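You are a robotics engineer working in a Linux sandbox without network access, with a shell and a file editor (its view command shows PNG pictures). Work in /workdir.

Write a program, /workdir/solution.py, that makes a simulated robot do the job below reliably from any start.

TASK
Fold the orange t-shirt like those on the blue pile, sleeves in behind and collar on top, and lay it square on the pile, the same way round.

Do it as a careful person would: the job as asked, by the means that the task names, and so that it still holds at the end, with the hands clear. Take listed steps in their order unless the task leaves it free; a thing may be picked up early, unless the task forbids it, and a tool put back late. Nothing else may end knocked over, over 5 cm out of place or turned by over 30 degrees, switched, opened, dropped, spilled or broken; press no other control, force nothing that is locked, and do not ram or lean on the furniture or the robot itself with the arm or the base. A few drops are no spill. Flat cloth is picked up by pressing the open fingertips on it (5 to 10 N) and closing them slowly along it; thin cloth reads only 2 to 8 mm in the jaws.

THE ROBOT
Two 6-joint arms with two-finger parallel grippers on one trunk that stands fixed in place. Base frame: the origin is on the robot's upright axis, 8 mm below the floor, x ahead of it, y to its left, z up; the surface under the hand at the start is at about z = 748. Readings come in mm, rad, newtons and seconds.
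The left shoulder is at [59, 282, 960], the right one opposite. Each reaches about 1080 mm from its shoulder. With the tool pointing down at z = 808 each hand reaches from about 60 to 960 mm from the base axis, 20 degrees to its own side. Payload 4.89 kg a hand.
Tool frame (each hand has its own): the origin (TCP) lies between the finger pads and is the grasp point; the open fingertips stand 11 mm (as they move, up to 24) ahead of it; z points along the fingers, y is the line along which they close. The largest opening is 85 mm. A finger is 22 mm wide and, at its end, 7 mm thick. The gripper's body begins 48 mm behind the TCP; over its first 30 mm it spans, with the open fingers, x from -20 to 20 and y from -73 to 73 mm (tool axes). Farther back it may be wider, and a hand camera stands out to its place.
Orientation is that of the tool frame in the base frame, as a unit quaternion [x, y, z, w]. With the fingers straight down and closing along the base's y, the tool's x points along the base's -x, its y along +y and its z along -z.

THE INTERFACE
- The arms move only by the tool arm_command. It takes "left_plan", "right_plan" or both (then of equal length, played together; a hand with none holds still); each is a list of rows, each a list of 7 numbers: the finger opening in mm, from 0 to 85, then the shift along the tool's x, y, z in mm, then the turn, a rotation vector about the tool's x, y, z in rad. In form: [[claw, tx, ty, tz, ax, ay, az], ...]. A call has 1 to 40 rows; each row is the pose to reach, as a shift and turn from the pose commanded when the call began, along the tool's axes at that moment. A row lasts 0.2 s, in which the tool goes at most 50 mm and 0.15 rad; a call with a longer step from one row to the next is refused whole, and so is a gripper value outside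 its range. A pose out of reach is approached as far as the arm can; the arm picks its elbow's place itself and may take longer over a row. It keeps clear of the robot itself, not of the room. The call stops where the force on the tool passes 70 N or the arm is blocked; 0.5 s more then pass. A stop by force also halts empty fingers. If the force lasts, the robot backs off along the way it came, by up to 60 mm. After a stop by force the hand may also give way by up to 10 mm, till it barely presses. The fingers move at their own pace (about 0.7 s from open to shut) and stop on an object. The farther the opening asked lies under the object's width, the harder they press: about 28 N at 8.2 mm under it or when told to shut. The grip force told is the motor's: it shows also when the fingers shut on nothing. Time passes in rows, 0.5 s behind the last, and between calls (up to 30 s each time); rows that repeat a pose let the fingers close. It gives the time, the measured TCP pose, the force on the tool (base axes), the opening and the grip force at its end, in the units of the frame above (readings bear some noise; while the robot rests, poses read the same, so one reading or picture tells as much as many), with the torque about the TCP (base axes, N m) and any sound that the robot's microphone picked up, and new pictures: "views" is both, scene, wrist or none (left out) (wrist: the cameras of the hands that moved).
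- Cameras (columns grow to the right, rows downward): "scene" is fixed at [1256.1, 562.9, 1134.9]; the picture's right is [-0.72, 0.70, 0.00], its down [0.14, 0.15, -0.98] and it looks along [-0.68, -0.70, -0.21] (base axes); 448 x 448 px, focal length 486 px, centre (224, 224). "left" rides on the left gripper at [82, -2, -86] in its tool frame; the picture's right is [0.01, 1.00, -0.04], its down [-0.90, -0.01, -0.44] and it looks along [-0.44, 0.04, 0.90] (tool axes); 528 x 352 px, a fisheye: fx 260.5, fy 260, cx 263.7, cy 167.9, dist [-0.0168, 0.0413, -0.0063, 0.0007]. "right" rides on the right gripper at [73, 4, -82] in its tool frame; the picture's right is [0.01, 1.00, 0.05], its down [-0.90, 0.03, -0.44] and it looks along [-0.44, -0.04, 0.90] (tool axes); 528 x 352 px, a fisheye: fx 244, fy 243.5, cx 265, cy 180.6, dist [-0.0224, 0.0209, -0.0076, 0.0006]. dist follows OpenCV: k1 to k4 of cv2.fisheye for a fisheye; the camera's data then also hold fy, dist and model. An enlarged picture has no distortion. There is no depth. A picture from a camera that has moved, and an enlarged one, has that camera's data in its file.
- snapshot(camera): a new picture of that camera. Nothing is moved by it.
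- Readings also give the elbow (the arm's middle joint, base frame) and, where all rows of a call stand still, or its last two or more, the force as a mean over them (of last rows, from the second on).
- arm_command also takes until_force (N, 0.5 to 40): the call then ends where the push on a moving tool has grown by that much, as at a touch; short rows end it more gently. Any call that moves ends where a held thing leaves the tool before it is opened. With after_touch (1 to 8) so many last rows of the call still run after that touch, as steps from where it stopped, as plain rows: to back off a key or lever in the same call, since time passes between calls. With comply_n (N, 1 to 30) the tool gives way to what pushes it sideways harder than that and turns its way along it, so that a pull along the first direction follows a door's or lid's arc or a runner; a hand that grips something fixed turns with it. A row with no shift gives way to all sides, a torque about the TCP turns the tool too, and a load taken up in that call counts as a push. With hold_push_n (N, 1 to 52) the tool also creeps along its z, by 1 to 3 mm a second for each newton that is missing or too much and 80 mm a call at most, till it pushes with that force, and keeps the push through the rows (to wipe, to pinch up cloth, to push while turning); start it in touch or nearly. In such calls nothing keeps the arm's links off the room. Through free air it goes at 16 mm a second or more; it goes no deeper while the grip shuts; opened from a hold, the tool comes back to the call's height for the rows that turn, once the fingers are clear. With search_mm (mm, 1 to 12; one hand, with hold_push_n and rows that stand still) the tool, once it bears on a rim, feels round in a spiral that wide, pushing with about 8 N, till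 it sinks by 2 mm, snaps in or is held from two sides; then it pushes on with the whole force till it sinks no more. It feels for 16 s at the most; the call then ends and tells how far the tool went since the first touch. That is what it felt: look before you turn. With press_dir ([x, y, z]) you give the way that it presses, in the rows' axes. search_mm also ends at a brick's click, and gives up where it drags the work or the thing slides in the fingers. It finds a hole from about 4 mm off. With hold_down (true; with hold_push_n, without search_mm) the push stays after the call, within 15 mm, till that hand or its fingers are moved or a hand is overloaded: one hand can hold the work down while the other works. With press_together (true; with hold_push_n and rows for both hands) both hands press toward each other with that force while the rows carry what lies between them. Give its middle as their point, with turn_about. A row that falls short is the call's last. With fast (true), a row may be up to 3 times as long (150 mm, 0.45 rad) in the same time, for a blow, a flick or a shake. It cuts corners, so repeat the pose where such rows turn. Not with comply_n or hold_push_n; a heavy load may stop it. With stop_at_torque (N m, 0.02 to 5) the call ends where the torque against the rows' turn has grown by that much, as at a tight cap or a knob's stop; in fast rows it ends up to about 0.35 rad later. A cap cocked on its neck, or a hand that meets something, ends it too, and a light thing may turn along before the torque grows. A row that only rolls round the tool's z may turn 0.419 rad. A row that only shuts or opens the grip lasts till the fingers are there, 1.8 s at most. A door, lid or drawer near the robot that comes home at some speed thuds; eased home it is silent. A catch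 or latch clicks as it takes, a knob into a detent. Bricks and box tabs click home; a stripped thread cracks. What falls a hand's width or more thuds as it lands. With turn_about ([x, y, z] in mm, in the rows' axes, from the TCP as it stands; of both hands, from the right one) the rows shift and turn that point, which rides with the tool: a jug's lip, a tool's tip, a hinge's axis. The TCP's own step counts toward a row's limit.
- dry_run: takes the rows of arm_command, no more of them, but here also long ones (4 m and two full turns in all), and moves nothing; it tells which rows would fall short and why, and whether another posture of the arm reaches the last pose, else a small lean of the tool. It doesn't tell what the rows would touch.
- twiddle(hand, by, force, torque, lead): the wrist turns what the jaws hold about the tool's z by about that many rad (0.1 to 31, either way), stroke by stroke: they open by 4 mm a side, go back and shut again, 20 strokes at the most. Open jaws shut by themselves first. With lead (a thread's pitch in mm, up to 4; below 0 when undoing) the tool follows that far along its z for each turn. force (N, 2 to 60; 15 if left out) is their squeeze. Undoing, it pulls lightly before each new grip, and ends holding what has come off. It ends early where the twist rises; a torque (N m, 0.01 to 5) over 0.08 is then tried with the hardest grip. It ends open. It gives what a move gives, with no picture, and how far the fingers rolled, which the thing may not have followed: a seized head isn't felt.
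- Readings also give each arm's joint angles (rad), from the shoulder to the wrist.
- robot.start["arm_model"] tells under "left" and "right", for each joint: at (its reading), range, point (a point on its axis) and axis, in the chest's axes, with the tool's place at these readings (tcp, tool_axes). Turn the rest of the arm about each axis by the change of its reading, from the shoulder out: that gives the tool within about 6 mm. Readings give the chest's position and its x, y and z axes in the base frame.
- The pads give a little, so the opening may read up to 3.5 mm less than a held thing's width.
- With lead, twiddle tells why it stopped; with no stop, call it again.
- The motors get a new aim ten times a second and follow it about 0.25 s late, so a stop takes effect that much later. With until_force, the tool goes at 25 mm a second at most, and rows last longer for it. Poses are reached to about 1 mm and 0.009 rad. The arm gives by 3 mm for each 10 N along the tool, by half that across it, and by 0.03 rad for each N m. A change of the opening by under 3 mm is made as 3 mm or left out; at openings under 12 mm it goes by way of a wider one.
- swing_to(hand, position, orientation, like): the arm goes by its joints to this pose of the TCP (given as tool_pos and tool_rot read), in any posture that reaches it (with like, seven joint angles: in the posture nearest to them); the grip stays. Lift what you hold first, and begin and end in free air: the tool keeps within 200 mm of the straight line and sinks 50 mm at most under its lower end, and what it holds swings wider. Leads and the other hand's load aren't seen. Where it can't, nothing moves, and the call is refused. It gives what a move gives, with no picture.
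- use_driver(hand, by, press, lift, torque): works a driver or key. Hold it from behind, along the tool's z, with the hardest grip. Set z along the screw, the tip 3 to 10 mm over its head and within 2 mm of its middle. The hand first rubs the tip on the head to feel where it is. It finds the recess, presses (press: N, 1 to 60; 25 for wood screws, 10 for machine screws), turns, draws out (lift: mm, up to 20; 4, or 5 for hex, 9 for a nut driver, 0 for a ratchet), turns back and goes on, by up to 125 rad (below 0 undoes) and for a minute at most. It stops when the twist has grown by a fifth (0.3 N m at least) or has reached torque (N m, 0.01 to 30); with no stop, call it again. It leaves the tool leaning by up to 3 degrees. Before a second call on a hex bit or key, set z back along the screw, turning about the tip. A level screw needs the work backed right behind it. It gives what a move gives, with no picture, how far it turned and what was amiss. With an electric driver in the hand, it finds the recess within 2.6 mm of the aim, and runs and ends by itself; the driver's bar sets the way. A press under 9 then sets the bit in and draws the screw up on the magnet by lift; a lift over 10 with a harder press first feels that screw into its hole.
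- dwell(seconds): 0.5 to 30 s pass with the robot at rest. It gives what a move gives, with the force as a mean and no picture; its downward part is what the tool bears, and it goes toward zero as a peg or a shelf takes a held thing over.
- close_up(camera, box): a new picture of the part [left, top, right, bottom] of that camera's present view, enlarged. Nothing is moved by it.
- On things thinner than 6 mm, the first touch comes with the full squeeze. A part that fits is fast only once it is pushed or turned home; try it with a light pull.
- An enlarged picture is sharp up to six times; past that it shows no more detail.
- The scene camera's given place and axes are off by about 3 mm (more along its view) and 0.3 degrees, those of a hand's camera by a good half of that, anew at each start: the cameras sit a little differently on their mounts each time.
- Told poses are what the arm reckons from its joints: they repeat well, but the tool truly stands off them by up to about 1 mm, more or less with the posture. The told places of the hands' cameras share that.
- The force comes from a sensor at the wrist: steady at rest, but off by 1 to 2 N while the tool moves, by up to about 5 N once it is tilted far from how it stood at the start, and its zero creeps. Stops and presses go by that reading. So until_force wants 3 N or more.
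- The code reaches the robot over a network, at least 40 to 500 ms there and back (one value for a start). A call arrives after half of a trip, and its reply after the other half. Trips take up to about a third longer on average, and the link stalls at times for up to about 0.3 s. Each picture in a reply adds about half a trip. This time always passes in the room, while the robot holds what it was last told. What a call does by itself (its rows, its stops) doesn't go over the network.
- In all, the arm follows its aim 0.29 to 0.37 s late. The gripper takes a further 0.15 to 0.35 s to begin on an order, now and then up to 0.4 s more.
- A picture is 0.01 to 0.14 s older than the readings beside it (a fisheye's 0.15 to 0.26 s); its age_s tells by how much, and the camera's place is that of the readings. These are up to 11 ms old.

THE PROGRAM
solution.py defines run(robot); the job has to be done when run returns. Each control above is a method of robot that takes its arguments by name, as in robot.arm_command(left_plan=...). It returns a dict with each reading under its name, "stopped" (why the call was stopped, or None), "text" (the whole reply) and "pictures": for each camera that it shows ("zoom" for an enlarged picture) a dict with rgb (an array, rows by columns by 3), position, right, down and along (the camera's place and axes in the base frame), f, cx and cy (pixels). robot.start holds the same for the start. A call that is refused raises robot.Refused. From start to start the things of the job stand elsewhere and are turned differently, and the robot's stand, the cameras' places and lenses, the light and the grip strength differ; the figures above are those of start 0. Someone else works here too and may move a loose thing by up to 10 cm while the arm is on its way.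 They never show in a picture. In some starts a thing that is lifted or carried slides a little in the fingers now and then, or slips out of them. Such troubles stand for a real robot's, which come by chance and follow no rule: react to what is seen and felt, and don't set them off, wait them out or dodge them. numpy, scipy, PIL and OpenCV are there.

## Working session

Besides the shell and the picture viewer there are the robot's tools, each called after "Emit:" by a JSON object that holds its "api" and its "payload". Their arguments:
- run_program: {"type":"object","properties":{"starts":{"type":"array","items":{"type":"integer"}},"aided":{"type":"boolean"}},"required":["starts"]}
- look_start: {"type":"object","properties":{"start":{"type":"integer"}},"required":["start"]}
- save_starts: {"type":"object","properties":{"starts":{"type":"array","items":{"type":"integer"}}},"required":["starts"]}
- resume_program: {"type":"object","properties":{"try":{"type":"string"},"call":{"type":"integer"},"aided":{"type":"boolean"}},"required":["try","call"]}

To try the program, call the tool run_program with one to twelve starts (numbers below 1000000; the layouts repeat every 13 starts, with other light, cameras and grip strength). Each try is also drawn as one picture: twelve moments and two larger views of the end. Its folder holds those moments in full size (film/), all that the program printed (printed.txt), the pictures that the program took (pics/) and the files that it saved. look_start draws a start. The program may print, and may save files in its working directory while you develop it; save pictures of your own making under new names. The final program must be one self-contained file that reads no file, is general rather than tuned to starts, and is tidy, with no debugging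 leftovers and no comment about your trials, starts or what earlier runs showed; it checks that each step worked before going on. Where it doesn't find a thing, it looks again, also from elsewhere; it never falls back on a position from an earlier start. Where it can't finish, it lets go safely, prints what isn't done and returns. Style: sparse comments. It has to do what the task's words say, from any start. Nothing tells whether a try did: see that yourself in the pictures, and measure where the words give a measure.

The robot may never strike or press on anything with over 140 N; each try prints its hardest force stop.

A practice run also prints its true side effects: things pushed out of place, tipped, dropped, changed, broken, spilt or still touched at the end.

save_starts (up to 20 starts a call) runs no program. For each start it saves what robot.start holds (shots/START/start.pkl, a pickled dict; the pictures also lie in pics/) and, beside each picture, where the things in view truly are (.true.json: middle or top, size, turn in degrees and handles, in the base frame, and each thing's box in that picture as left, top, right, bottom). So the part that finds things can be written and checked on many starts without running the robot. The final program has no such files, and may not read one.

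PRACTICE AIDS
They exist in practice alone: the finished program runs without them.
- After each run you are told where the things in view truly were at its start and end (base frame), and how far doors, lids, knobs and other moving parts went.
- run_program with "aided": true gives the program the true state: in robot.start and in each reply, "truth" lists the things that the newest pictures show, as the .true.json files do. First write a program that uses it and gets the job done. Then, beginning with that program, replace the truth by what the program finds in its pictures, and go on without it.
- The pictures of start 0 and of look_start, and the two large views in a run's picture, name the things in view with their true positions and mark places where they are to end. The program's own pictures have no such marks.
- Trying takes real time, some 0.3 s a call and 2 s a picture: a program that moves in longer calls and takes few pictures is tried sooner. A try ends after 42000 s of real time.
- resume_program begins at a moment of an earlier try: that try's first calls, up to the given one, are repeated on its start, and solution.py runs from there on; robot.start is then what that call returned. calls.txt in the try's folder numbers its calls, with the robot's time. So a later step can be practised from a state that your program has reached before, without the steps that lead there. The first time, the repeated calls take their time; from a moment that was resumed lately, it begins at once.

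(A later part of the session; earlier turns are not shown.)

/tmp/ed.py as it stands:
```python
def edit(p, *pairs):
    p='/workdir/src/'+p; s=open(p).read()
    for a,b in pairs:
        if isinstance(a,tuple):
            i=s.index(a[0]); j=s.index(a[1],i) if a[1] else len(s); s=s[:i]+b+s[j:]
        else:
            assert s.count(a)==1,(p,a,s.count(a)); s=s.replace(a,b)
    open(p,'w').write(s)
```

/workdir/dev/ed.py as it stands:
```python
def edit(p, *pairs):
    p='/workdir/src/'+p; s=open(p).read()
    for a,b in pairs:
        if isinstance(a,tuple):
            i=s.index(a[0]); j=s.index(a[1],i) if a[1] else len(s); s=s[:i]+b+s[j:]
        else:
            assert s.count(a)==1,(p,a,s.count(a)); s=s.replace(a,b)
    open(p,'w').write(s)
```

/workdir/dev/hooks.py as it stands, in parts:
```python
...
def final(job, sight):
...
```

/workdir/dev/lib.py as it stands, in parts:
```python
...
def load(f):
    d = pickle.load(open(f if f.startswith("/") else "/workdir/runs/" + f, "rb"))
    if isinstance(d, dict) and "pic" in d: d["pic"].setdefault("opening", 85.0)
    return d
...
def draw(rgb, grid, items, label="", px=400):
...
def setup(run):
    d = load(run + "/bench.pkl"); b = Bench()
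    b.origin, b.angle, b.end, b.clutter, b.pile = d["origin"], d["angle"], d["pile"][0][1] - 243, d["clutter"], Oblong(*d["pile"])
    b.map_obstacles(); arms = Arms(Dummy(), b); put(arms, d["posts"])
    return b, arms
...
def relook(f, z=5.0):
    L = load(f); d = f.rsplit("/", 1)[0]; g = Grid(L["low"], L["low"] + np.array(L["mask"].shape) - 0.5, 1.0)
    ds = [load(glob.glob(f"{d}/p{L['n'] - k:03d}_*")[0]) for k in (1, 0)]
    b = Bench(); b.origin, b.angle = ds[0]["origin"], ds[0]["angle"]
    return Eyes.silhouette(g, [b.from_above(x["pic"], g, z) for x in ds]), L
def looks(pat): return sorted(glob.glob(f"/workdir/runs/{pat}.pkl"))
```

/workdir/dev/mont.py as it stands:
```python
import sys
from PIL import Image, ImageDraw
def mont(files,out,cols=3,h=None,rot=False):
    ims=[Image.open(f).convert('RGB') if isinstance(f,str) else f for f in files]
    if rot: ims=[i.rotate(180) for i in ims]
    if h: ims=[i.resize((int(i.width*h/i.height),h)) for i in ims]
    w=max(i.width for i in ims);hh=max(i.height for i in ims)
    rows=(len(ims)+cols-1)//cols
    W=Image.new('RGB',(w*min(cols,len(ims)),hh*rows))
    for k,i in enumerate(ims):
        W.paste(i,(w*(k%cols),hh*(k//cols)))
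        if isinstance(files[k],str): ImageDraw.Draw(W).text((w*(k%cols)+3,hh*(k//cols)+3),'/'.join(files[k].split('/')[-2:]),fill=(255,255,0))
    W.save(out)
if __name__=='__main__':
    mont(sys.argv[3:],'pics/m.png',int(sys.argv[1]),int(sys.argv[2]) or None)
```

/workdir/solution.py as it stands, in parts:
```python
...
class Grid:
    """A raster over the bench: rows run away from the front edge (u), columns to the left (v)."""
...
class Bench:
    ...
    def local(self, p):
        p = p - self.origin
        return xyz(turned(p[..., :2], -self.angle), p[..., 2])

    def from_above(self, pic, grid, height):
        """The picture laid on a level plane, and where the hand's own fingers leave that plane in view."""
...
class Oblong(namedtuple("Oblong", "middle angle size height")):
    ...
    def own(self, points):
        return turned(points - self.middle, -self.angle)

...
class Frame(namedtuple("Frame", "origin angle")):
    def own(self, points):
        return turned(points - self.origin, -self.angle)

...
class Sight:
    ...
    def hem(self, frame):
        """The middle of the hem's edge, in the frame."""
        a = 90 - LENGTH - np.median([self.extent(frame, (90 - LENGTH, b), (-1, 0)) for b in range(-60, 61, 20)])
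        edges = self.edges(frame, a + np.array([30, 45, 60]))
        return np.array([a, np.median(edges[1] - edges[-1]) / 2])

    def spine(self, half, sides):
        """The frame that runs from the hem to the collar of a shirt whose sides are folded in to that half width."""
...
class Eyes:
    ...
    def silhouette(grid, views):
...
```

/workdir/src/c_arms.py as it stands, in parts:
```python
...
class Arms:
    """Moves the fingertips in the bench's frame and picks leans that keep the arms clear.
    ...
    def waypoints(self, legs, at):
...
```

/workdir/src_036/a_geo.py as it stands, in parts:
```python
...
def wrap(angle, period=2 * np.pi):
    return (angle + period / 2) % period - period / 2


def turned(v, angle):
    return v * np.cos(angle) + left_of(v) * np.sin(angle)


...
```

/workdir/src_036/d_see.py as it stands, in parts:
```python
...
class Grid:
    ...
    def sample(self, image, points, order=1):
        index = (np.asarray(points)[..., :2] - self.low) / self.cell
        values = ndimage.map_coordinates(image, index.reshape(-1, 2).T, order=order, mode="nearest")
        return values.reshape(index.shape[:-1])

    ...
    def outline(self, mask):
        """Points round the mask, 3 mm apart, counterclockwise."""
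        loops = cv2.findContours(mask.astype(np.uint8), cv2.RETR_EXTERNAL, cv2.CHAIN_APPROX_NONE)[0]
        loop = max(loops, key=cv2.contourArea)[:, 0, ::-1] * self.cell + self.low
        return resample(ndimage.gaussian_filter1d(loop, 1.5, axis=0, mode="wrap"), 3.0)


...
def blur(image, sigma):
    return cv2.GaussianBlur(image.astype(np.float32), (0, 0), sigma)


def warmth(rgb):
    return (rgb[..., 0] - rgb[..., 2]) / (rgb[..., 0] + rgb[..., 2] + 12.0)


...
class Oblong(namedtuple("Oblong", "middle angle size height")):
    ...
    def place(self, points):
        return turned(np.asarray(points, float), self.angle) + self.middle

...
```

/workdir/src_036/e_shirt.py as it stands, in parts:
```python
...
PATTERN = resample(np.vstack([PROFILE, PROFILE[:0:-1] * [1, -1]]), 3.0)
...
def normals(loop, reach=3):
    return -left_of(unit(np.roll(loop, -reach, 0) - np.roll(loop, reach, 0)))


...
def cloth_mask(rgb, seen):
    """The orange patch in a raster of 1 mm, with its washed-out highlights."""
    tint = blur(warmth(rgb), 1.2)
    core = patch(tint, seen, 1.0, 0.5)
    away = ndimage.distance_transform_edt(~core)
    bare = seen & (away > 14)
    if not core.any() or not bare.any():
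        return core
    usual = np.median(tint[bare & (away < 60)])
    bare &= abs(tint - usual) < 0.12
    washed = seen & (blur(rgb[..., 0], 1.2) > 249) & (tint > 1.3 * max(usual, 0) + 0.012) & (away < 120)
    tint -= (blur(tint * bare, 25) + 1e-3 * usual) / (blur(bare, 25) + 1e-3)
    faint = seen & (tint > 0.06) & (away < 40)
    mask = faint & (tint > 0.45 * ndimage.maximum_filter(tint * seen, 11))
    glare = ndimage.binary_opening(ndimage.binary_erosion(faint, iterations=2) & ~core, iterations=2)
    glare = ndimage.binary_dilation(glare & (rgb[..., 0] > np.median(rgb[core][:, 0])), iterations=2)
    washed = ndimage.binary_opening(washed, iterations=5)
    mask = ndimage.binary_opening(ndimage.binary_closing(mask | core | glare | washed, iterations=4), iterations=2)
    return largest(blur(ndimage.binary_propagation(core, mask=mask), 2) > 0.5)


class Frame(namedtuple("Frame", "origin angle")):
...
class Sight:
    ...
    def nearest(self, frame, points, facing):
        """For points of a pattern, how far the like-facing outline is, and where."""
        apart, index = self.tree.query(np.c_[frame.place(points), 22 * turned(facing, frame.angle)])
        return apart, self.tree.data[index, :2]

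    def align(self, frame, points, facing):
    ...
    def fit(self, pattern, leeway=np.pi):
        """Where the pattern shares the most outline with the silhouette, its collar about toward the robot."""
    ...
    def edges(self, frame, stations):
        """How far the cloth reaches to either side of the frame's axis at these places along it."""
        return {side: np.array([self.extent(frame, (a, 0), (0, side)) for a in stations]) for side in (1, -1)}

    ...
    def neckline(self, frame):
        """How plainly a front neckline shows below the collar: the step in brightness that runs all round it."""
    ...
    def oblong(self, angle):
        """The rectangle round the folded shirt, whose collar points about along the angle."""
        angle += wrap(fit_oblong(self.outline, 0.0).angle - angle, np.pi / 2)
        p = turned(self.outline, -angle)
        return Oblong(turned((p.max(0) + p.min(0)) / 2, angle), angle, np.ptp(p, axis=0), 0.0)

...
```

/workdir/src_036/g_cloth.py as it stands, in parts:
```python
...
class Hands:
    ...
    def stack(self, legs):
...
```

```bash
cd /workdir && python3 dev/halves.py '036_*' | sed 's/\.0\b//g; s/, /,/g' | cut -c1-260 && echo ok
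```

```text
117 h90 L [68 68 72 76 77] R [105 102  98  86  80] hem [-434.   -1.] grip [[-39,-90],[-28,53]] rel [[-188,-90],[-200,53]] hem moved [225.  16.] ['[-21.  -6.]'] ln [0.15,-0] [0.15,-0] [0.37,-0.13] [0,0]
119 h89 L [98 94 91 91 84] R [78 81 77 81 82] hem [-438.    1.] grip [[-34,-63],[-28,82]] rel [[-228,-52],[-234,93]] hem moved [196.  23.] ['[-21.  14.]'] ln [0.15,-0.02] [0.15,-0.02] [0,0] [0.5,0.02]
121 h89 L [77 77 79 83 86] R [100  97  92  90  88] hem [-444.   -2.] grip [[-50,-84],[-28,61]] rel [[-248,-70],[-271,76]] hem moved [161.  11.] ['[-23.  10.]'] ln [0.15,-0] [0.15,-0] [0.36,-0.16] [0,0]
122 h91 L [86 85 87 88 86] R [85 85 84 84 86] hem [-436.    0.] grip [[-29,-69],[-28,71]] rel [[-254,-71],[-255,69]] hem moved [168.   4.] ['[-16.  -1.]'] ln [0.15,-0.01] [0.15,-0.01] [0.48,-0.12] [0,0]
123 h90 L [112 110 107  99  88] R [69 74 77 83 83] hem [-434.    4.] grip [[-28,-54],[-43,96]] rel [[-280,-49],[-265,101]] hem moved [141.  17.] ['[-27.  14.]'] ln [0.15,0.01] [0.15,0.01] [0,0] [0,0]
124 h89 L [100  97  97  95  88] R [81 82 83 86 86] hem [-440.    2.] grip [[-35,-66],[-33,84]] rel [[-250,-65],[-253,85]] hem moved [160.   2.] ['[-13.   5.]'] ln [0.15,0] [0.15,0] [0,0] [0.36,0.14]
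125 h91 L [91 90 95 94 92] R [98 97 96 94 92] hem [-436.    0.] grip [[-37,-83],[-30,75]] rel [[-36,-82],[-29,75]] hem moved [16. -5.] [] ln [0.15,-0] [0.15,-0] [0.13,-0.04] [0.13,0.05]
126 h90 L [98 92 89 86 79] R [74 75 80 81 77] hem [-444.    1.] grip [[-28,-58],[-28,83]] rel [[-209,-47],[-210,94]] hem moved [219.  18.] ['[-21.  16.]'] ln [0.15,-0.01] [0.15,-0.01] [0,0] [0.5,0.02]
127 h90 L [96 89 85 82 78] R [62 69 76 75 75] hem [-440.    2.] grip [[-28,-47],[-34,81]] rel [[-182,-35],[-176,92]] hem moved [238.  21.] ['[-13.  17.]'] ln [0.15,-0.12] [0.15,0] [0.46,-0.2] [0,0]
128 h89 L [83 79 83 82 79] R [98 96 96 87 82] hem [-432.    0.] grip [[-42,-82],[-28,68]] rel [[-245,-62],[-260,88]] hem moved [162.  16.] ['[-23.  16.]'] ln [0.15,-0.01] [0.15,-0.01] [0.13,-0.05] [0,0]
129 h90 L [85 84 86 86 87] R [103 101 100  93  93] hem [-426.    0.] grip [[-40,-87],[-28,70]] rel [[-235,-93],[-247,64]] hem moved [157.  -1.] ['[-16. -10.]'] ln [0.15,-0.03] [0.15,-0.03] [0.49,-0.12] [0,0]
ok
```

View /workdir/pics/m.png

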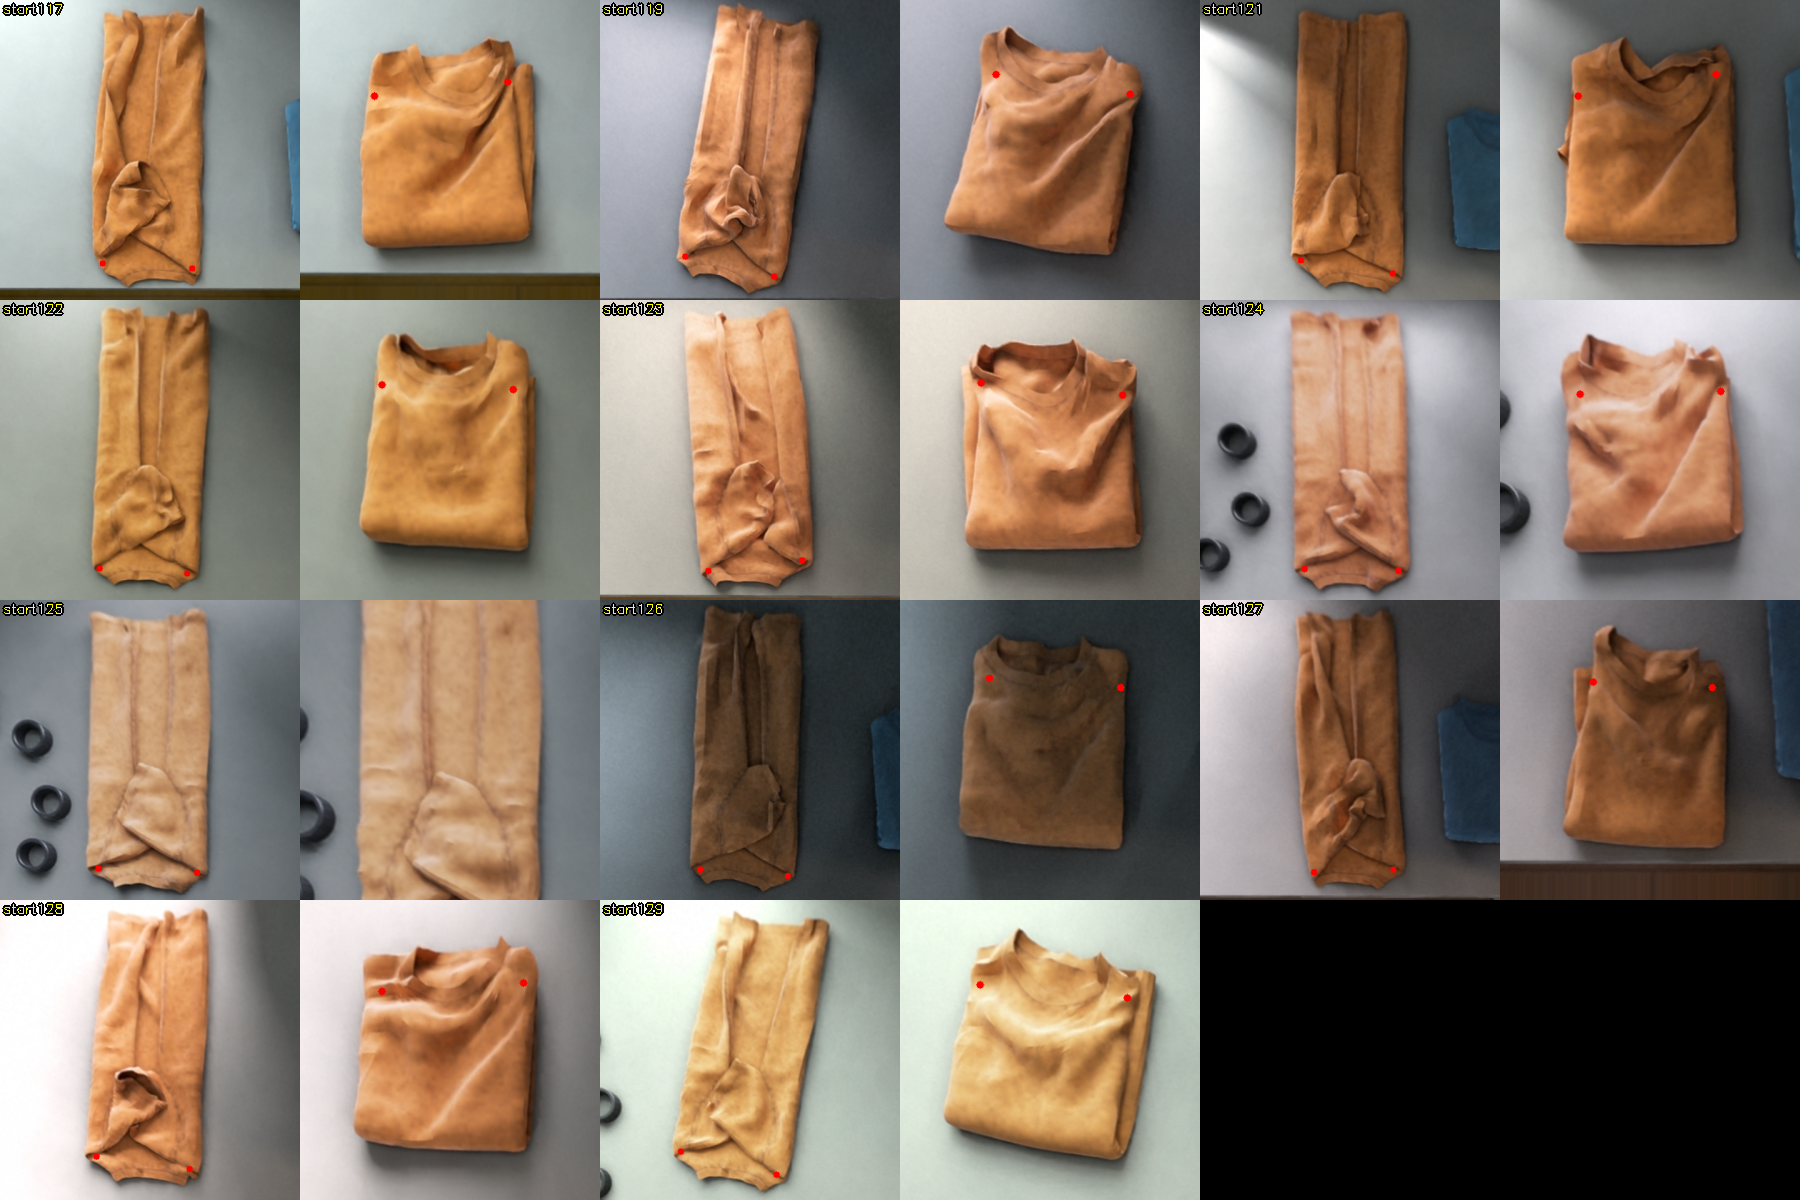

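```bash
cd /workdir && grep -n "ends = hem" solution.py src/h_job.py; grep -n -A8 "MARK half" runs/036_start117/log.txt | cut -c1-200; cat > dev/glances.py <<'E'
exec(open('/workdir/dev/lib.py').read())
ims=[]
for d in sorted(glob.glob('/workdir/runs/'+sys.argv[1])):
    run=d.split('/')[-1]; L=open(d+'/log.txt').read().split('\n')
    ks=[i for i,l in enumerate(L) if l.startswith('MARK drift')]
    if not ks: continue
    b,arms=setup(run); half=b.pile.size[1]/2-2
    n0=int([l for l in L[:ks[0]] if l.startswith('LOOK')][-1].split()[1])
    s0,L0=relook(f'{d}/look{n0:03d}.pkl',8.0); fr=s0.spine(half,[1,-1]); hem=s0.hem(fr)
    ds=[load(glob.glob(f"{d}/p{n0+k:03d}_*")[0]) for k in (1,2)]
    o=[t for x in ds for t in x['truth'] if t['name'].startswith('orange')]
    T=b.local(np.array(o[0]['own_corners'],float))[:2,:2]; mid=T.mean(0)
    g=Grid(mid-190,mid+190,1.0); vs=[b.from_above(x['pic'],g,6.0) for x in ds]; s=Eyes.silhouette(g,vs)
    mv=(fr.own(T)-fr.own(L0['truth'][:2,:2])).mean(0)
    print(run,mv.round(),L[ks[0]])
    for rgb,seen in vs: ims.append(draw(rgb*(0.4+0.6*seen[...,None]),g,[(s.outline,(255,0,255),1),(T,(0,0,255),3)],run[9:],220))
W=Image.new('RGB',(1760,220*((len(ims)+7)//8)))
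for k,i in enumerate(ims): W.paste(i,(220*(k%8),220*(k//8)))
W.save('/workdir/pics/m.png')
E
python3 dev/glances.py '036_*' && echo ok
```

```text
solution.py:1283:        ends = hem + starts * [-1, 1] - [12, np.mean(across)]
src/h_job.py:131:        ends = hem + starts * [-1, 1] - [12, np.mean(across)]
96:MARK half
97-   t=323.1 real=2545 n=21 l: [44.8, 28.9, 0.5] y=-1.60 ln=[0.15, -0.0] e=2.1 F=[0.5, 0.2, 2.5] o=46.2 r: [36.5, -113.4, 0.5] y=1.55 ln=[0.15, -0.0] e=2.4 F=[-0.8, -0.8, 4.2] o=46.2 
98-   t=325.8 real=2639 n=1 l: [44.8, 28.9, 0.5] y=-1.60 ln=[0.15, -0.0] e=3.9 F=[1.3, -0.1, 6.1] o=4.1 r: [36.5, -113.4, 0.5] y=1.55 ln=[0.15, -0.0] e=3.3 F=[0.2, -1.1, 6.1] o=4.4 
99-   t=330.7 real=2763 n=16 l: [-11.2, 30.3, 150.8] y=-1.60 ln=[0.13, -0.06] e=1.2 F=[0.3, 0.2, 0.3] o=4.1 r: [-8.0, -112.4, 160.3] y=1.55 ln=[0.0, 0.0] e=0.2 F=[-0.8, -0.7, -1.1] o=4.1 
100-MARK drift [-21.  -6.]
101-PEEK top [('orange t', [45, -43, 46], 925.0), ('folded b', [197, -351, 31], ''), ('folded b', [208, -358, 10], '')]
102-   t=335.6 real=2889 n=14 l: [193.6, 32.6, 22.0] y=-1.60 ln=[0.37, -0.13] e=1.3 F=[0.2, 0.7, 1.6] o=4.1 r: [208.2, -109.8, 22.0] y=1.55 ln=[0.0, 0.0] e=1.5 F=[-0.4, -0.5, 1.6] o=4.1 
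103-   t=337.2 real=2932 n=1 l: [193.6, 32.6, 22.0] y=-1.60 ln=[0.37, -0.13] e=1.0 F=[0.7, 1.1, 1.5] o=25.9 r: [208.2, -109.8, 22.0] y=1.55 ln=[0.0, 0.0] e=0.5 F=[-0.6, -0.9, -0.4] o=25.9 
104-   t=338.9 real=2971 n=5 l: [222.3, 31.8, 112.4] y=-1.60 ln=[0.5, -0.39] e=0.9 F=[0.5, 1.6, 1.9] o=25.9 r: [236.5, -110.3, 111.8] y=1.55 ln=[0.0, 0.0] e=0.3 F=[-0.3, -0.8, -0.9] o=25.9 
036_start117 [225.  18.] MARK drift [-21.  -6.]
036_start119 [196.  17.] MARK drift [-21.  14.]
036_start121 [160.  12.] MARK drift [-23.  10.]
036_start122 [168.   6.] MARK drift [-16.  -1.]
036_start123 [143.  22.] MARK drift [-27.  14.]
036_start124 [164.   6.] MARK drift [-13.   5.]
036_start126 [221.  21.] MARK drift [-21.  16.]
036_start127 [241.  23.] MARK drift [-13.  17.]
036_start128 [163.  18.] MARK drift [-23.  16.]
036_start129 [160.   1.] MARK drift [-16. -10.]
ok
```

View /workdir/pics/m.png

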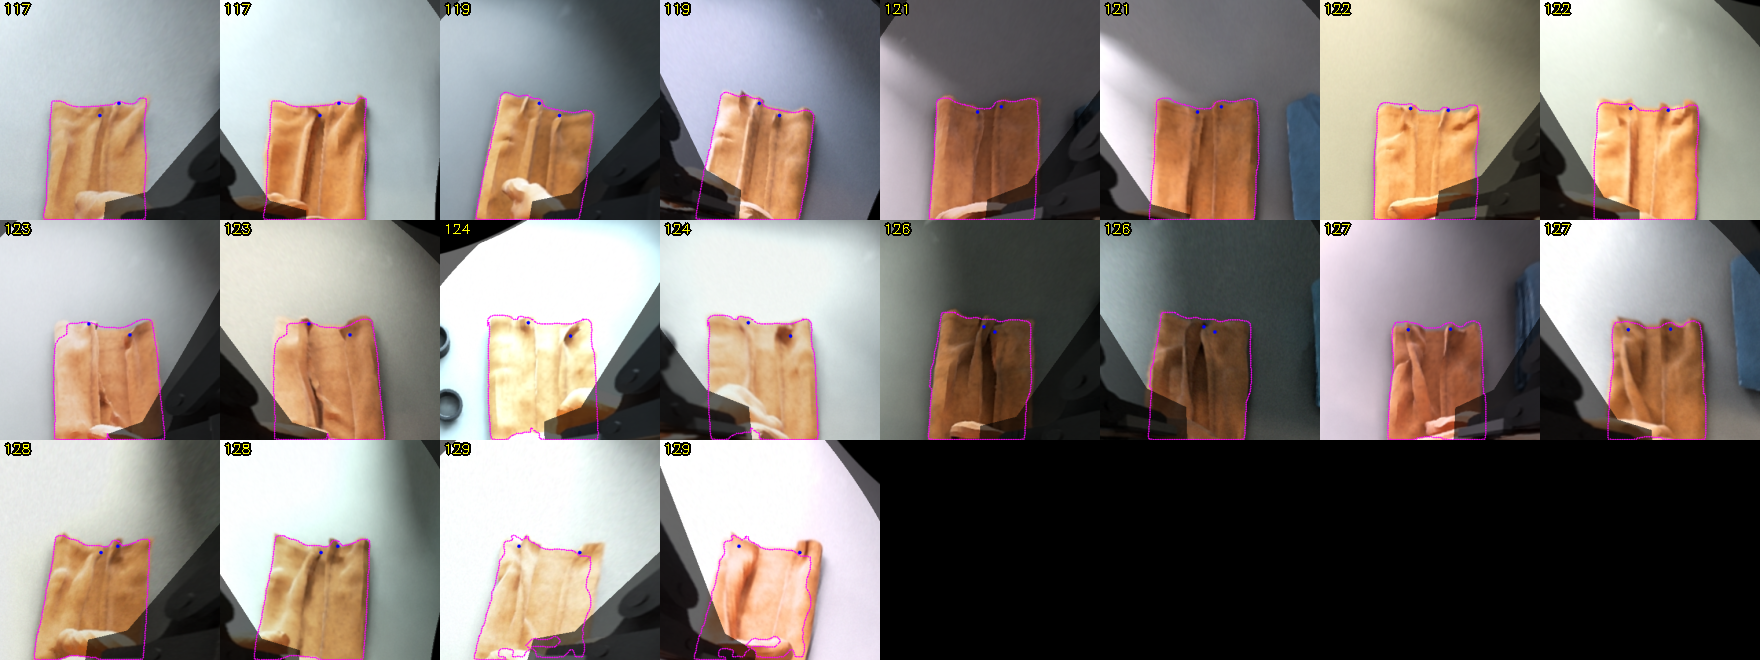

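```bash
cd /workdir && cat > dev/g2.py <<'E'
exec(open('/workdir/dev/lib.py').read())
ims=[]
for run in ('036_start129','036_start123'):
    d='/workdir/runs/'+run; L=open(d+'/log.txt').read().split('\n')
    ks=[i for i,l in enumerate(L) if l.startswith('MARK drift')]
    b,arms=setup(run)
    n0=int([l for l in L[:ks[0]] if l.startswith('LOOK')][-1].split()[1])
    ds=[load(glob.glob(f"{d}/p{n0+k:03d}_*")[0]) for k in (1,2)]
    o=[t for x in ds for t in x['truth'] if t['name'].startswith('orange')]
    T=b.local(np.array(o[0]['own_corners'],float))[:2,:2]; mid=T.mean(0)
    g=Grid(mid-190,mid+190,1.0)
    for x in ds:
        rgb,seen=b.from_above(x['pic'],g,6.0); seen&=g.points[...,0]>6
        m=cloth_mask(rgb,seen); t=blur(warmth(rgb),1.2)
        print(run,rgb[120,90:300:20].astype(int).tolist(), np.median(t[seen]))
        ims+=[draw(rgb,g,[(g.outline(m),(255,0,255),1)] if m.any() else [],'',220),draw(np.repeat((t*500+60)[...,None],3,-1)*seen[...,None],g,[],'',220)]
W=Image.new('RGB',(1760,220))
for k,i in enumerate(ims): W.paste(i,(220*k,0))
W.save('/workdir/pics/m.png')
E
python3 dev/g2.py && echo ok
```

```text
036_start129 [[218, 227, 225], [224, 205, 181], [244, 225, 187], [243, 217, 179], [246, 222, 179], [244, 223, 183], [242, 217, 174], [236, 206, 158], [209, 155, 101], [243, 222, 184], [226, 233, 231]] -0.0022172069
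036_start129 [[232, 222, 236], [193, 122, 90], [255, 216, 190], [254, 211, 183], [254, 204, 171], [254, 209, 180], [254, 214, 187], [166, 85, 53], [248, 162, 112], [250, 185, 141], [254, 221, 205]] 6.325227e-07
036_start123 [[121, 125, 127], [193, 133, 98], [188, 121, 77], [210, 143, 95], [208, 143, 99], [213, 155, 108], [215, 153, 113], [216, 158, 109], [216, 157, 112], [230, 198, 165], [170, 170, 174]] -0.019364148
036_start123 [[108, 109, 101], [116, 74, 47], [196, 135, 90], [185, 121, 76], [204, 140, 90], [212, 148, 97], [186, 123, 81], [178, 110, 71], [213, 152, 101], [223, 168, 111], [224, 205, 184]] 0.032748096
ok
```

View /workdir/pics/m.png

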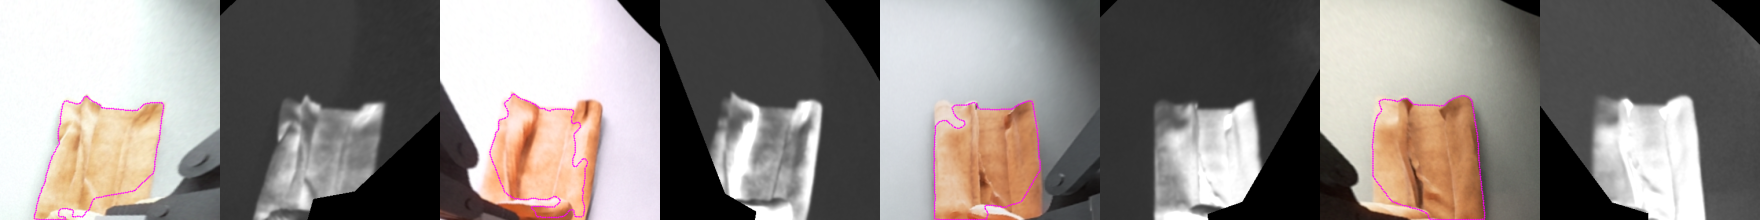

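```bash
cd /workdir
cat > dev/g3.py <<'E'
exec(open('/workdir/dev/lib.py').read())
ims=[]
for f in sys.argv[1:]:
    s,L=relook('/workdir/runs/'+f+'.pkl'); g=s.grid
    for rgb,seen in s.views:
        seen=seen&(g.points[...,0]>6)
        m=cloth_mask(rgb,seen); t=blur(warmth(rgb),1.2)
        ims+=[draw(rgb,g,[(g.outline(m),(255,0,255),1),(s.outline,(0,255,0),1)] if m.any() else [],'',400),draw(np.repeat((t*1000+60)[...,None],3,-1)*seen[...,None],g,[],'',400)]
W=Image.new('RGB',(1600,310*((len(ims)+3)//4)))
for k,i in enumerate(ims): W.paste(i,(400*(k%4),310*(k//4)))
W.save('/workdir/pics/m.png')
E
python3 dev/g3.py 036_start121/look024 && echo ok
```

```text
ok
```

View /workdir/pics/m.png

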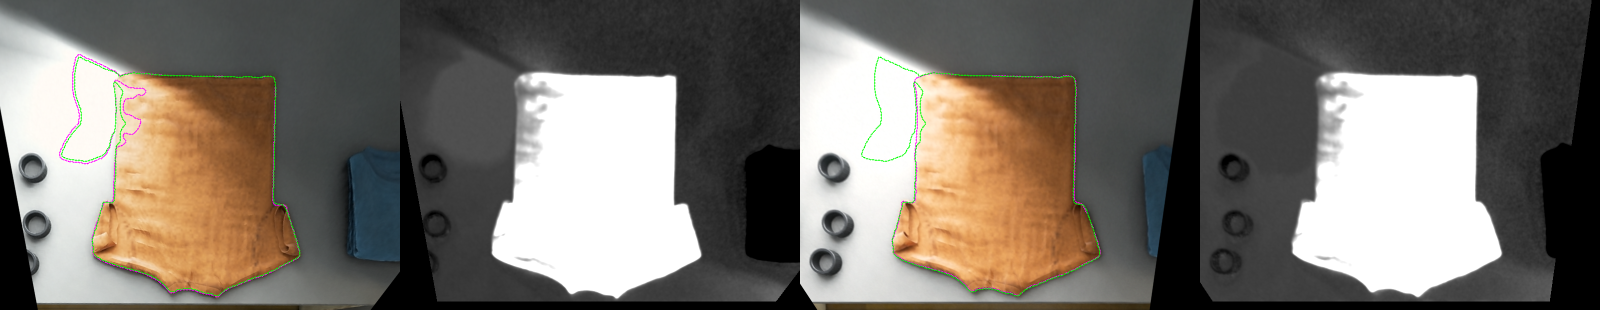

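```bash
cd /workdir/dev && python3 - <<'E'
from ed import edit
edit('e_shirt.py',
('''    washed = seen & (blur(rgb[..., 0], 1.2) > 249) & (tint > 1.3 * max(usual, 0) + 0.012) & (away < 120)
''','''    red, _, blue = np.moveaxis(blur(rgb, 1.2), -1, 0)
    washed = seen & (red > 249) & (blue < max(blue.max(), 245) - 6) & (tint > 1.3 * max(usual, 0) + 0.012) & (away < 120)
'''),
('''(rgb[..., 0] > np.median(rgb[core][:, 0]))''','''(red > min(np.median(red[core]), 225))'''))
E
cd /workdir && cat > dev/maskreg.py <<'E'
exec(open('/workdir/dev/lib.py').read())
old={}; exec("".join(open(f).read() for f in sorted(glob.glob(f"/workdir/{sys.argv[1]}/*.py"))),old)
from multiprocessing import Pool
def one(f):
    s,L=relook(f); o=old['Eyes'].silhouette(s.grid,s.views); d=(s.mask^o.mask).sum()
    return f,d,(draw(s.views[0][0],s.grid,[(o.outline,(255,0,255),1),(s.outline,(0,255,0),1)],f[18:-4],400) if d>400 else None)
cv2.setNumThreads(1)
R=Pool(12).map(one,looks(sys.argv[2])); print(len(R),[(r[0][18:-4],int(r[1])) for r in R if r[2]])
ims=[r[2] for r in sorted(R,key=lambda r:-r[1]) if r[2]][:8]
W=Image.new('RGB',(1600,310*max(1,(len(ims)+3)//4)))
for k,i in enumerate(ims): W.paste(i,(400*(k%4),310*(k//4)))
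W.save('/workdir/pics/m.png')
E
nproc; time python3 dev/maskreg.py src_036 '03[56]_*/look*' && echo ok
```

```text
2
255 [('start121/look024', 15251), ('start121/look028', 17867)]
ok
real	2m2.059s
user	3m55.250s
sys	0m5.422s
```

View /workdir/pics/m.png

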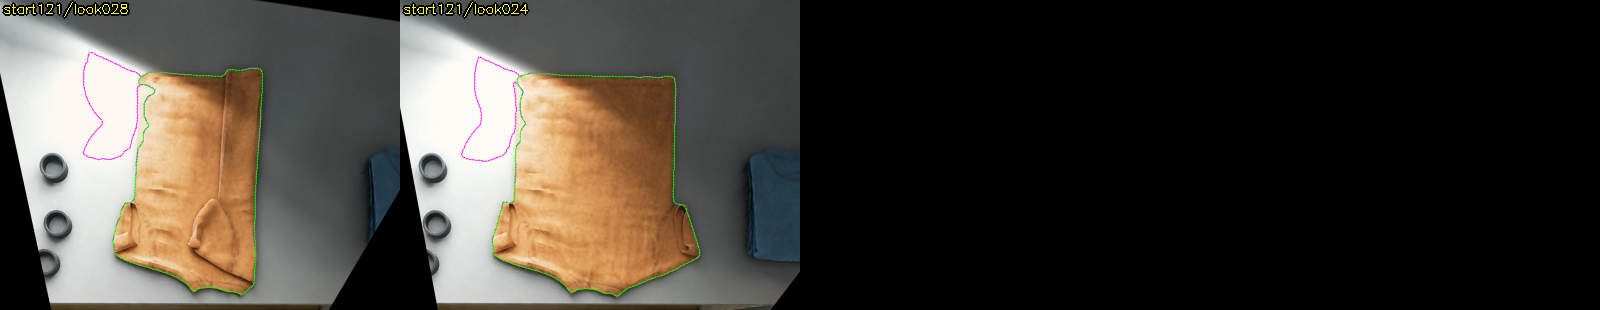

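```bash
cd /workdir && cat > dev/flaws.py <<'E'
exec(open('/workdir/dev/lib.py').read())
import os
def measure(s,pile):
    pk=s.oblong(pile.angle); p=pk.own(s.outline); n=turned(s.normals,-pk.angle)
    stick=[(p@w).max()-np.median((p@w)[n@w>0.8]) for w in np.array([(0,1),(0,-1),(-1,0)])]
    top=(PATTERN[:,0]>-14)
    best=min((s.align(Frame(pk.place([pk.size[0]/2,b]),pk.angle),PATTERN[top],normals(PATTERN)[top]) for b in range(-40,41,10)),key=lambda f:s.nearest(f,PATTERN[top],normals(PATTERN)[top])[0].mean())
    return pk,f"sz{(pk.size-pile.size).round().astype(int)} st{np.round(stick).astype(int)} fill{s.area/pk.size.prod():.2f} col{pk.own(best.origin)[1]:.0f} n{s.neckline(best):.2f}"
for d in sorted(glob.glob('/workdir/runs/'+sys.argv[1])):
    if not os.path.exists(d+'/final.png'): continue
    run=d.split('/')[-1]; b,arms=setup(run)
    s,LL=relook(sorted(glob.glob(d+'/look*.pkl'))[-1],12.0); pk,t1=measure(s,b.pile)
    tr=f"T{pk.own(LL['truth'][4,:2])[1]:.0f}" if LL['truth'] is not None else ''
    x=load(sorted(glob.glob(d+'/p*.pkl'))[-3]); g=Grid(b.pile.middle-260,b.pile.middle+260,1.0)
    s2=Eyes.silhouette(g,[b.from_above(x['pic'],g,b.pile.height+15)]); pk2,t2=measure(s2,b.pile)
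    o=[t for t in x['truth'] if t['name'].startswith('orange')]
    print(run[9:],t1,tr,'|',t2,f"T{pk2.own(b.local(np.array(o[0]['neck']))[:2])[1]:.0f}" if o else '')
E
python3 dev/flaws.py '03[56]_*'
```

```text
104 sz[ 3 12] st[2 4 1] fill0.94 col3 n0.23 T4 | sz[-6 12] st[4 5 1] fill0.90 col-14 n0.09 T-8
105 sz[16  1] st[3 1 1] fill0.92 col11 n0.08 T5 | sz[10  7] st[5 5 2] fill0.91 col3 n0.07 T-2
106 sz[15 -8] st[1 2 1] fill0.91 col0 n0.11 T11 | sz[4 6] st[3 6 1] fill0.90 col-2 n0.08 T5
107 sz[9 7] st[2 2 1] fill0.94 col11 n0.12 T16 | sz[9 8] st[2 5 1] fill0.92 col8 n0.09 T12
108 sz[18  0] st[1 5 1] fill0.91 col-4 n0.10 T-5 | sz[ 5 12] st[ 2 13  2] fill0.90 col-6 n0.09 T-12
109 sz[6 2] st[1 4 2] fill0.91 col6 n0.28 T-4 | sz[-2 12] st[2 6 3] fill0.86 col-11 n0.08 T-7
111 sz[-1 -3] st[2 6 1] fill0.92 col-10 n0.27 T-13 | sz[2 8] st[2 7 1] fill0.87 col-19 n0.10 T-17
113 sz[ 15 -12] st[2 2 3] fill0.92 col0 n0.13 T2 | sz[16 -2] st[4 2 2] fill0.90 col-5 n0.09 T-4
114 sz[ 6 15] st[1 1 1] fill0.93 col-2 n0.20 T1 | sz[-4 23] st[1 4 1] fill0.91 col-11 n0.09 T-9
116 sz[ 8 10] st[2 2 1] fill0.93 col-4 n0.19 T1 | sz[ 5 17] st[3 4 2] fill0.92 col-1 n0.12 T2
117 sz[ 9 -3] st[1 1 2] fill0.91 col1 n0.12 T-8 | sz[ 4 17] st[2 7 2] fill0.88 col-18 n0.10 T-15
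119 sz[ 3 -5] st[2 1 1] fill0.93 col11 n0.17 T14 | sz[-18  24] st[2 8 3] fill0.89 col10 n0.07 T6
121 sz[11  7] st[6 2 1] fill0.91 col-8 n0.18 T-9 | sz[ 1 15] st[8 3 2] fill0.90 col-15 n0.08 T-17
122 sz[ 9 -9] st[2 1 1] fill0.94 col9 n0.23 T8 | sz[1 1] st[4 4 2] fill0.92 col-3 n0.08 T1
123 sz[3 5] st[2 4 1] fill0.94 col13 n0.18 T16 | sz[ 7 19] st[ 2 10  3] fill0.88 col9 n0.11 T17
124 sz[16  5] st[4 2 2] fill0.89 col2 n0.11 T6 | sz[ 8 15] st[2 4 3] fill0.91 col2 n0.16 T5
126 sz[ 3 -5] st[3 4 1] fill0.92 col6 n0.11 T12 | sz[-10  14] st[3 5 2] fill0.91 col8 n0.09 T6
127 sz[  8 -11] st[5 2 2] fill0.88 col-0 n0.20 T4 | sz[0 7] st[3 8 4] fill0.86 col-5 n0.10 T-3
128 sz[13  5] st[3 1 2] fill0.91 col-10 n0.28 T-5 | sz[-2 21] st[ 7 10  2] fill0.88 col-17 n0.11 T-16
129 sz[ 4 17] st[2 1 2] fill0.93 col7 n0.11 T4 | sz[ 0 29] st[5 5 2] fill0.89 col-7 n0.14 T-3
```

```bash
cd /workdir && cat > dev/flats.py <<'E'
exec(open('/workdir/dev/lib.py').read())
ims=[]
for pat in sys.argv[1].split(','):
  for d in sorted(glob.glob('/workdir/runs/'+pat)):
    for f in sorted(glob.glob(d+'/look*.pkl')):
        try: items,text=pickle.load(open(f.replace('look','mark'),'rb'))
        except Exception: continue
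        if not text.startswith('m=') or float(text[2:6])<0.3: continue
        s,L=relook(f); fr=s.fit(PATTERN)
        if abs(wrap(fr.angle-np.pi))>0.8: continue
        e=s.edges(fr,[-135,-215,-290,-365,-410])
        g=Grid(s.middle-270,s.middle+270,1.0); im=np.stack([s.grid.sample(s.views[1][0][...,c],g.points) for c in range(3)],-1)
        ims.append(draw(im,g,[(fr.place(PATTERN),(0,255,0),1)],f"{d[23:]} {L['n']} "+text.replace('0.','.').replace('=','')+"\n"+" ".join(str(int(x)) for x in e[1]+e[-1]),250))
W=Image.new('RGB',(1750,250*((len(ims)+6)//7)))
for k,i in enumerate(ims): W.paste(i,(250*(k%7),250*(k//7)))
W.save('/workdir/pics/m.png')
E
python3 dev/flats.py '03[56]_*' && echo ok
```

```text
ok
```

View /workdir/pics/m.png

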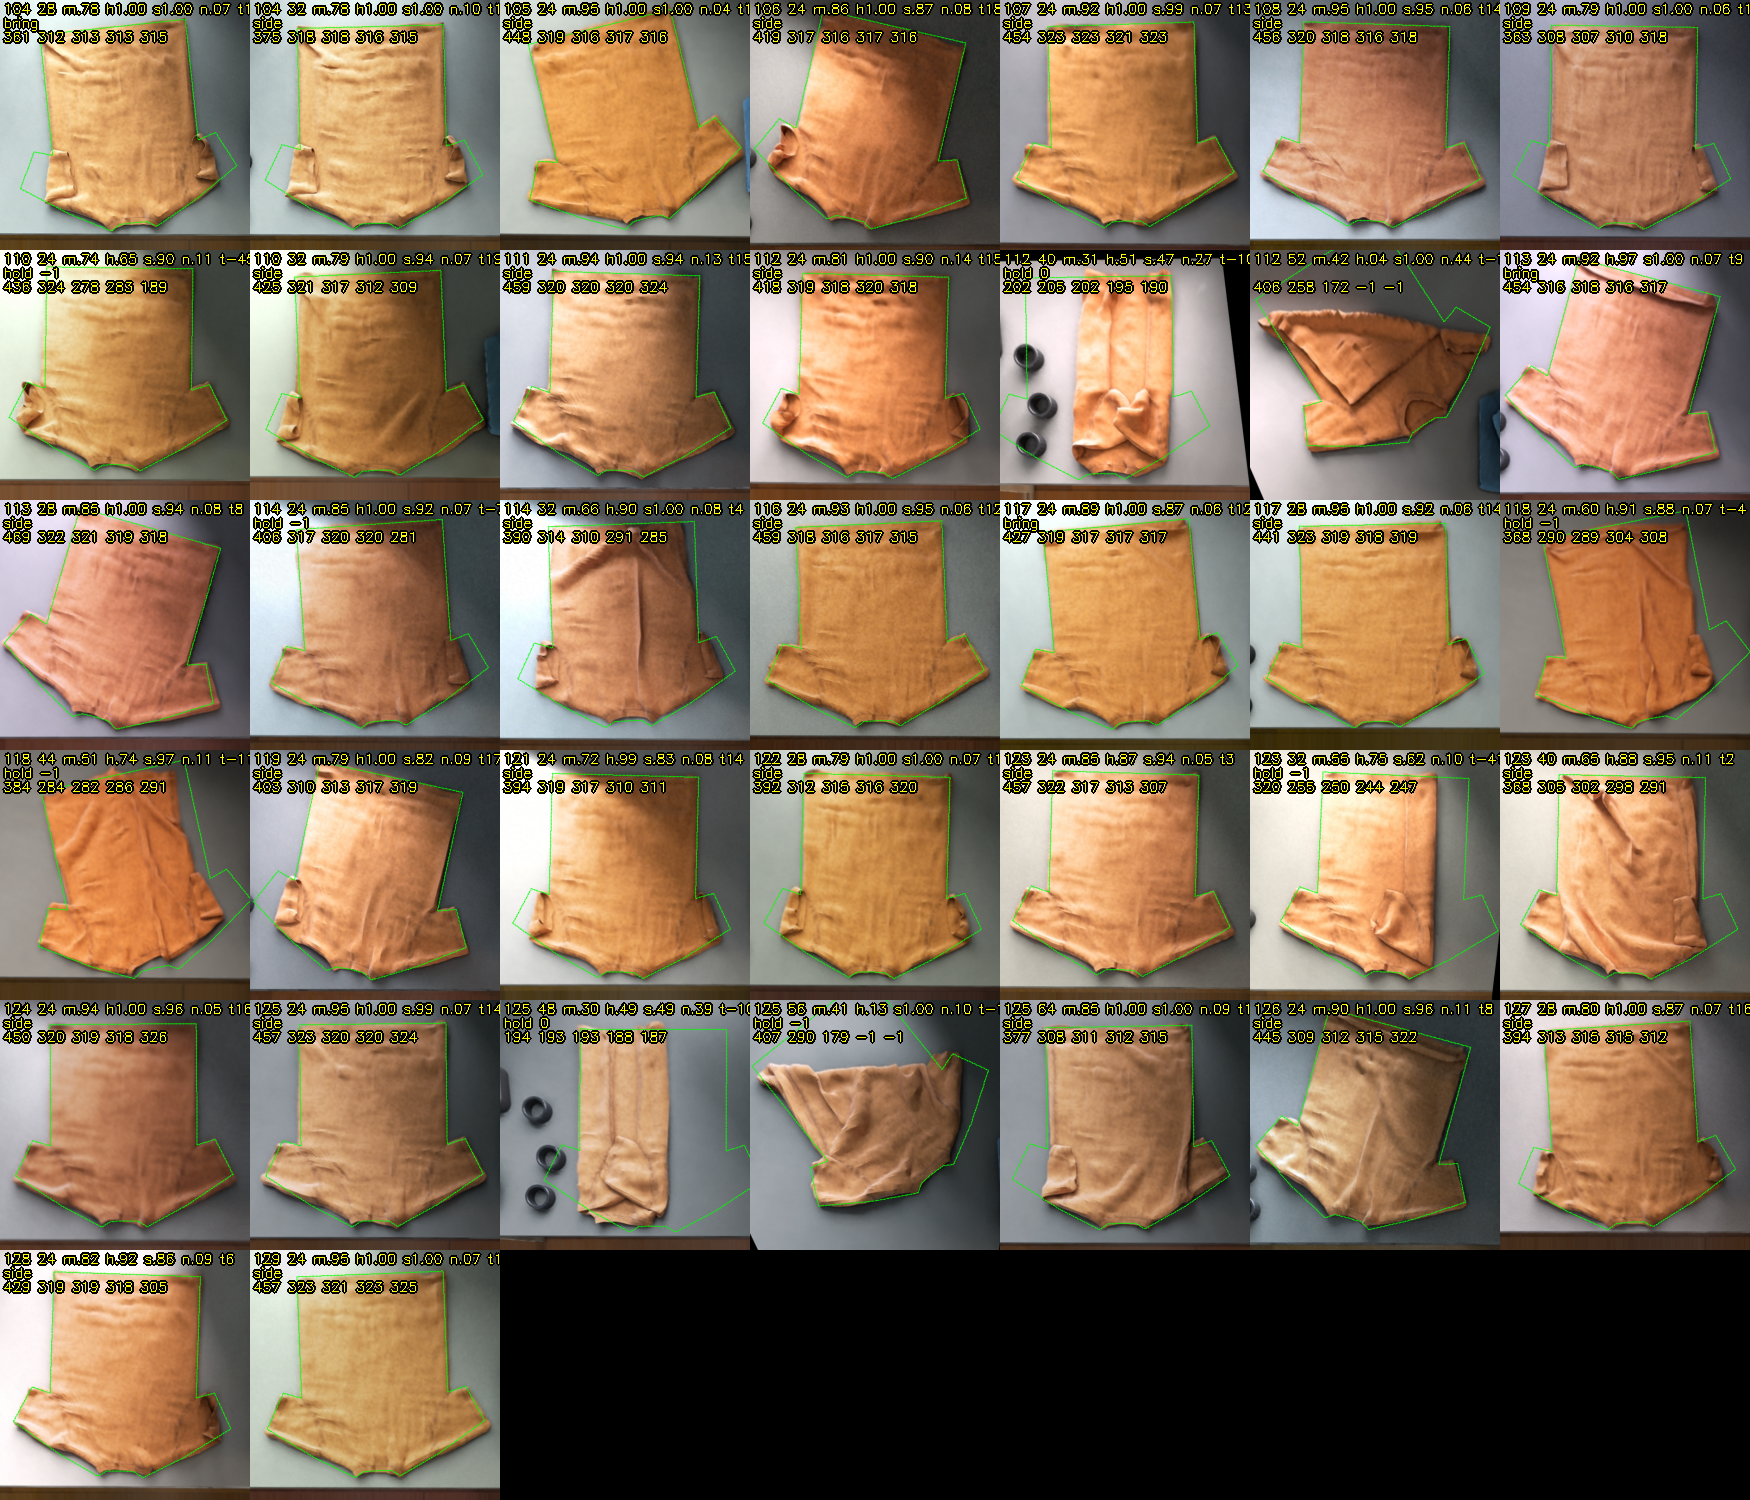

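```bash
cd /workdir && grep "MARK\|SETB" runs/036_start123/log.txt | sed -n 6,12p | cut -c1-150; python3 dev/looks.py 3 420 '036_start123' 24 32 && echo ok
```

```text
MARK m=0.85 h=0.87 s=0.94 n=0.05 t=3
MARK side
MARK [3,1,-23,-36,-3][np.float64(96.5)]
MARK [-65,-67,-82,-98,-89][]
MARK m=0.55 h=0.75 s=0.62 n=0.10 t=-41
MARK hold -1
MARK m=0.60 h=0.85 s=0.60 n=0.10 t=-11Traceback (most recent call last):
  File "/workdir/dev/looks.py", line 30, in <module>
    mont([tile(f, int(sys.argv[2])) for f in fs], "/workdir/pics/m.png", int(sys.argv[1]))
    ~~~~^^^^^^^^^^^^^^^^^^^^^^^^^^^^^^^^^^^^^^^^^^^^^^^^^^^^^^^^^^^^^^^^^^^^^^^^^^^^^^^^^^
  File "/workdir/dev/mont.py", line 7, in mont
    w=max(i.width for i in ims);hh=max(i.height for i in ims)
ValueError: max() iterable argument is empty
```

```bash
cd /workdir && python3 dev/g3.py 036_start123/look028 036_start121/look028 && echo ok
```

```text
ok
```

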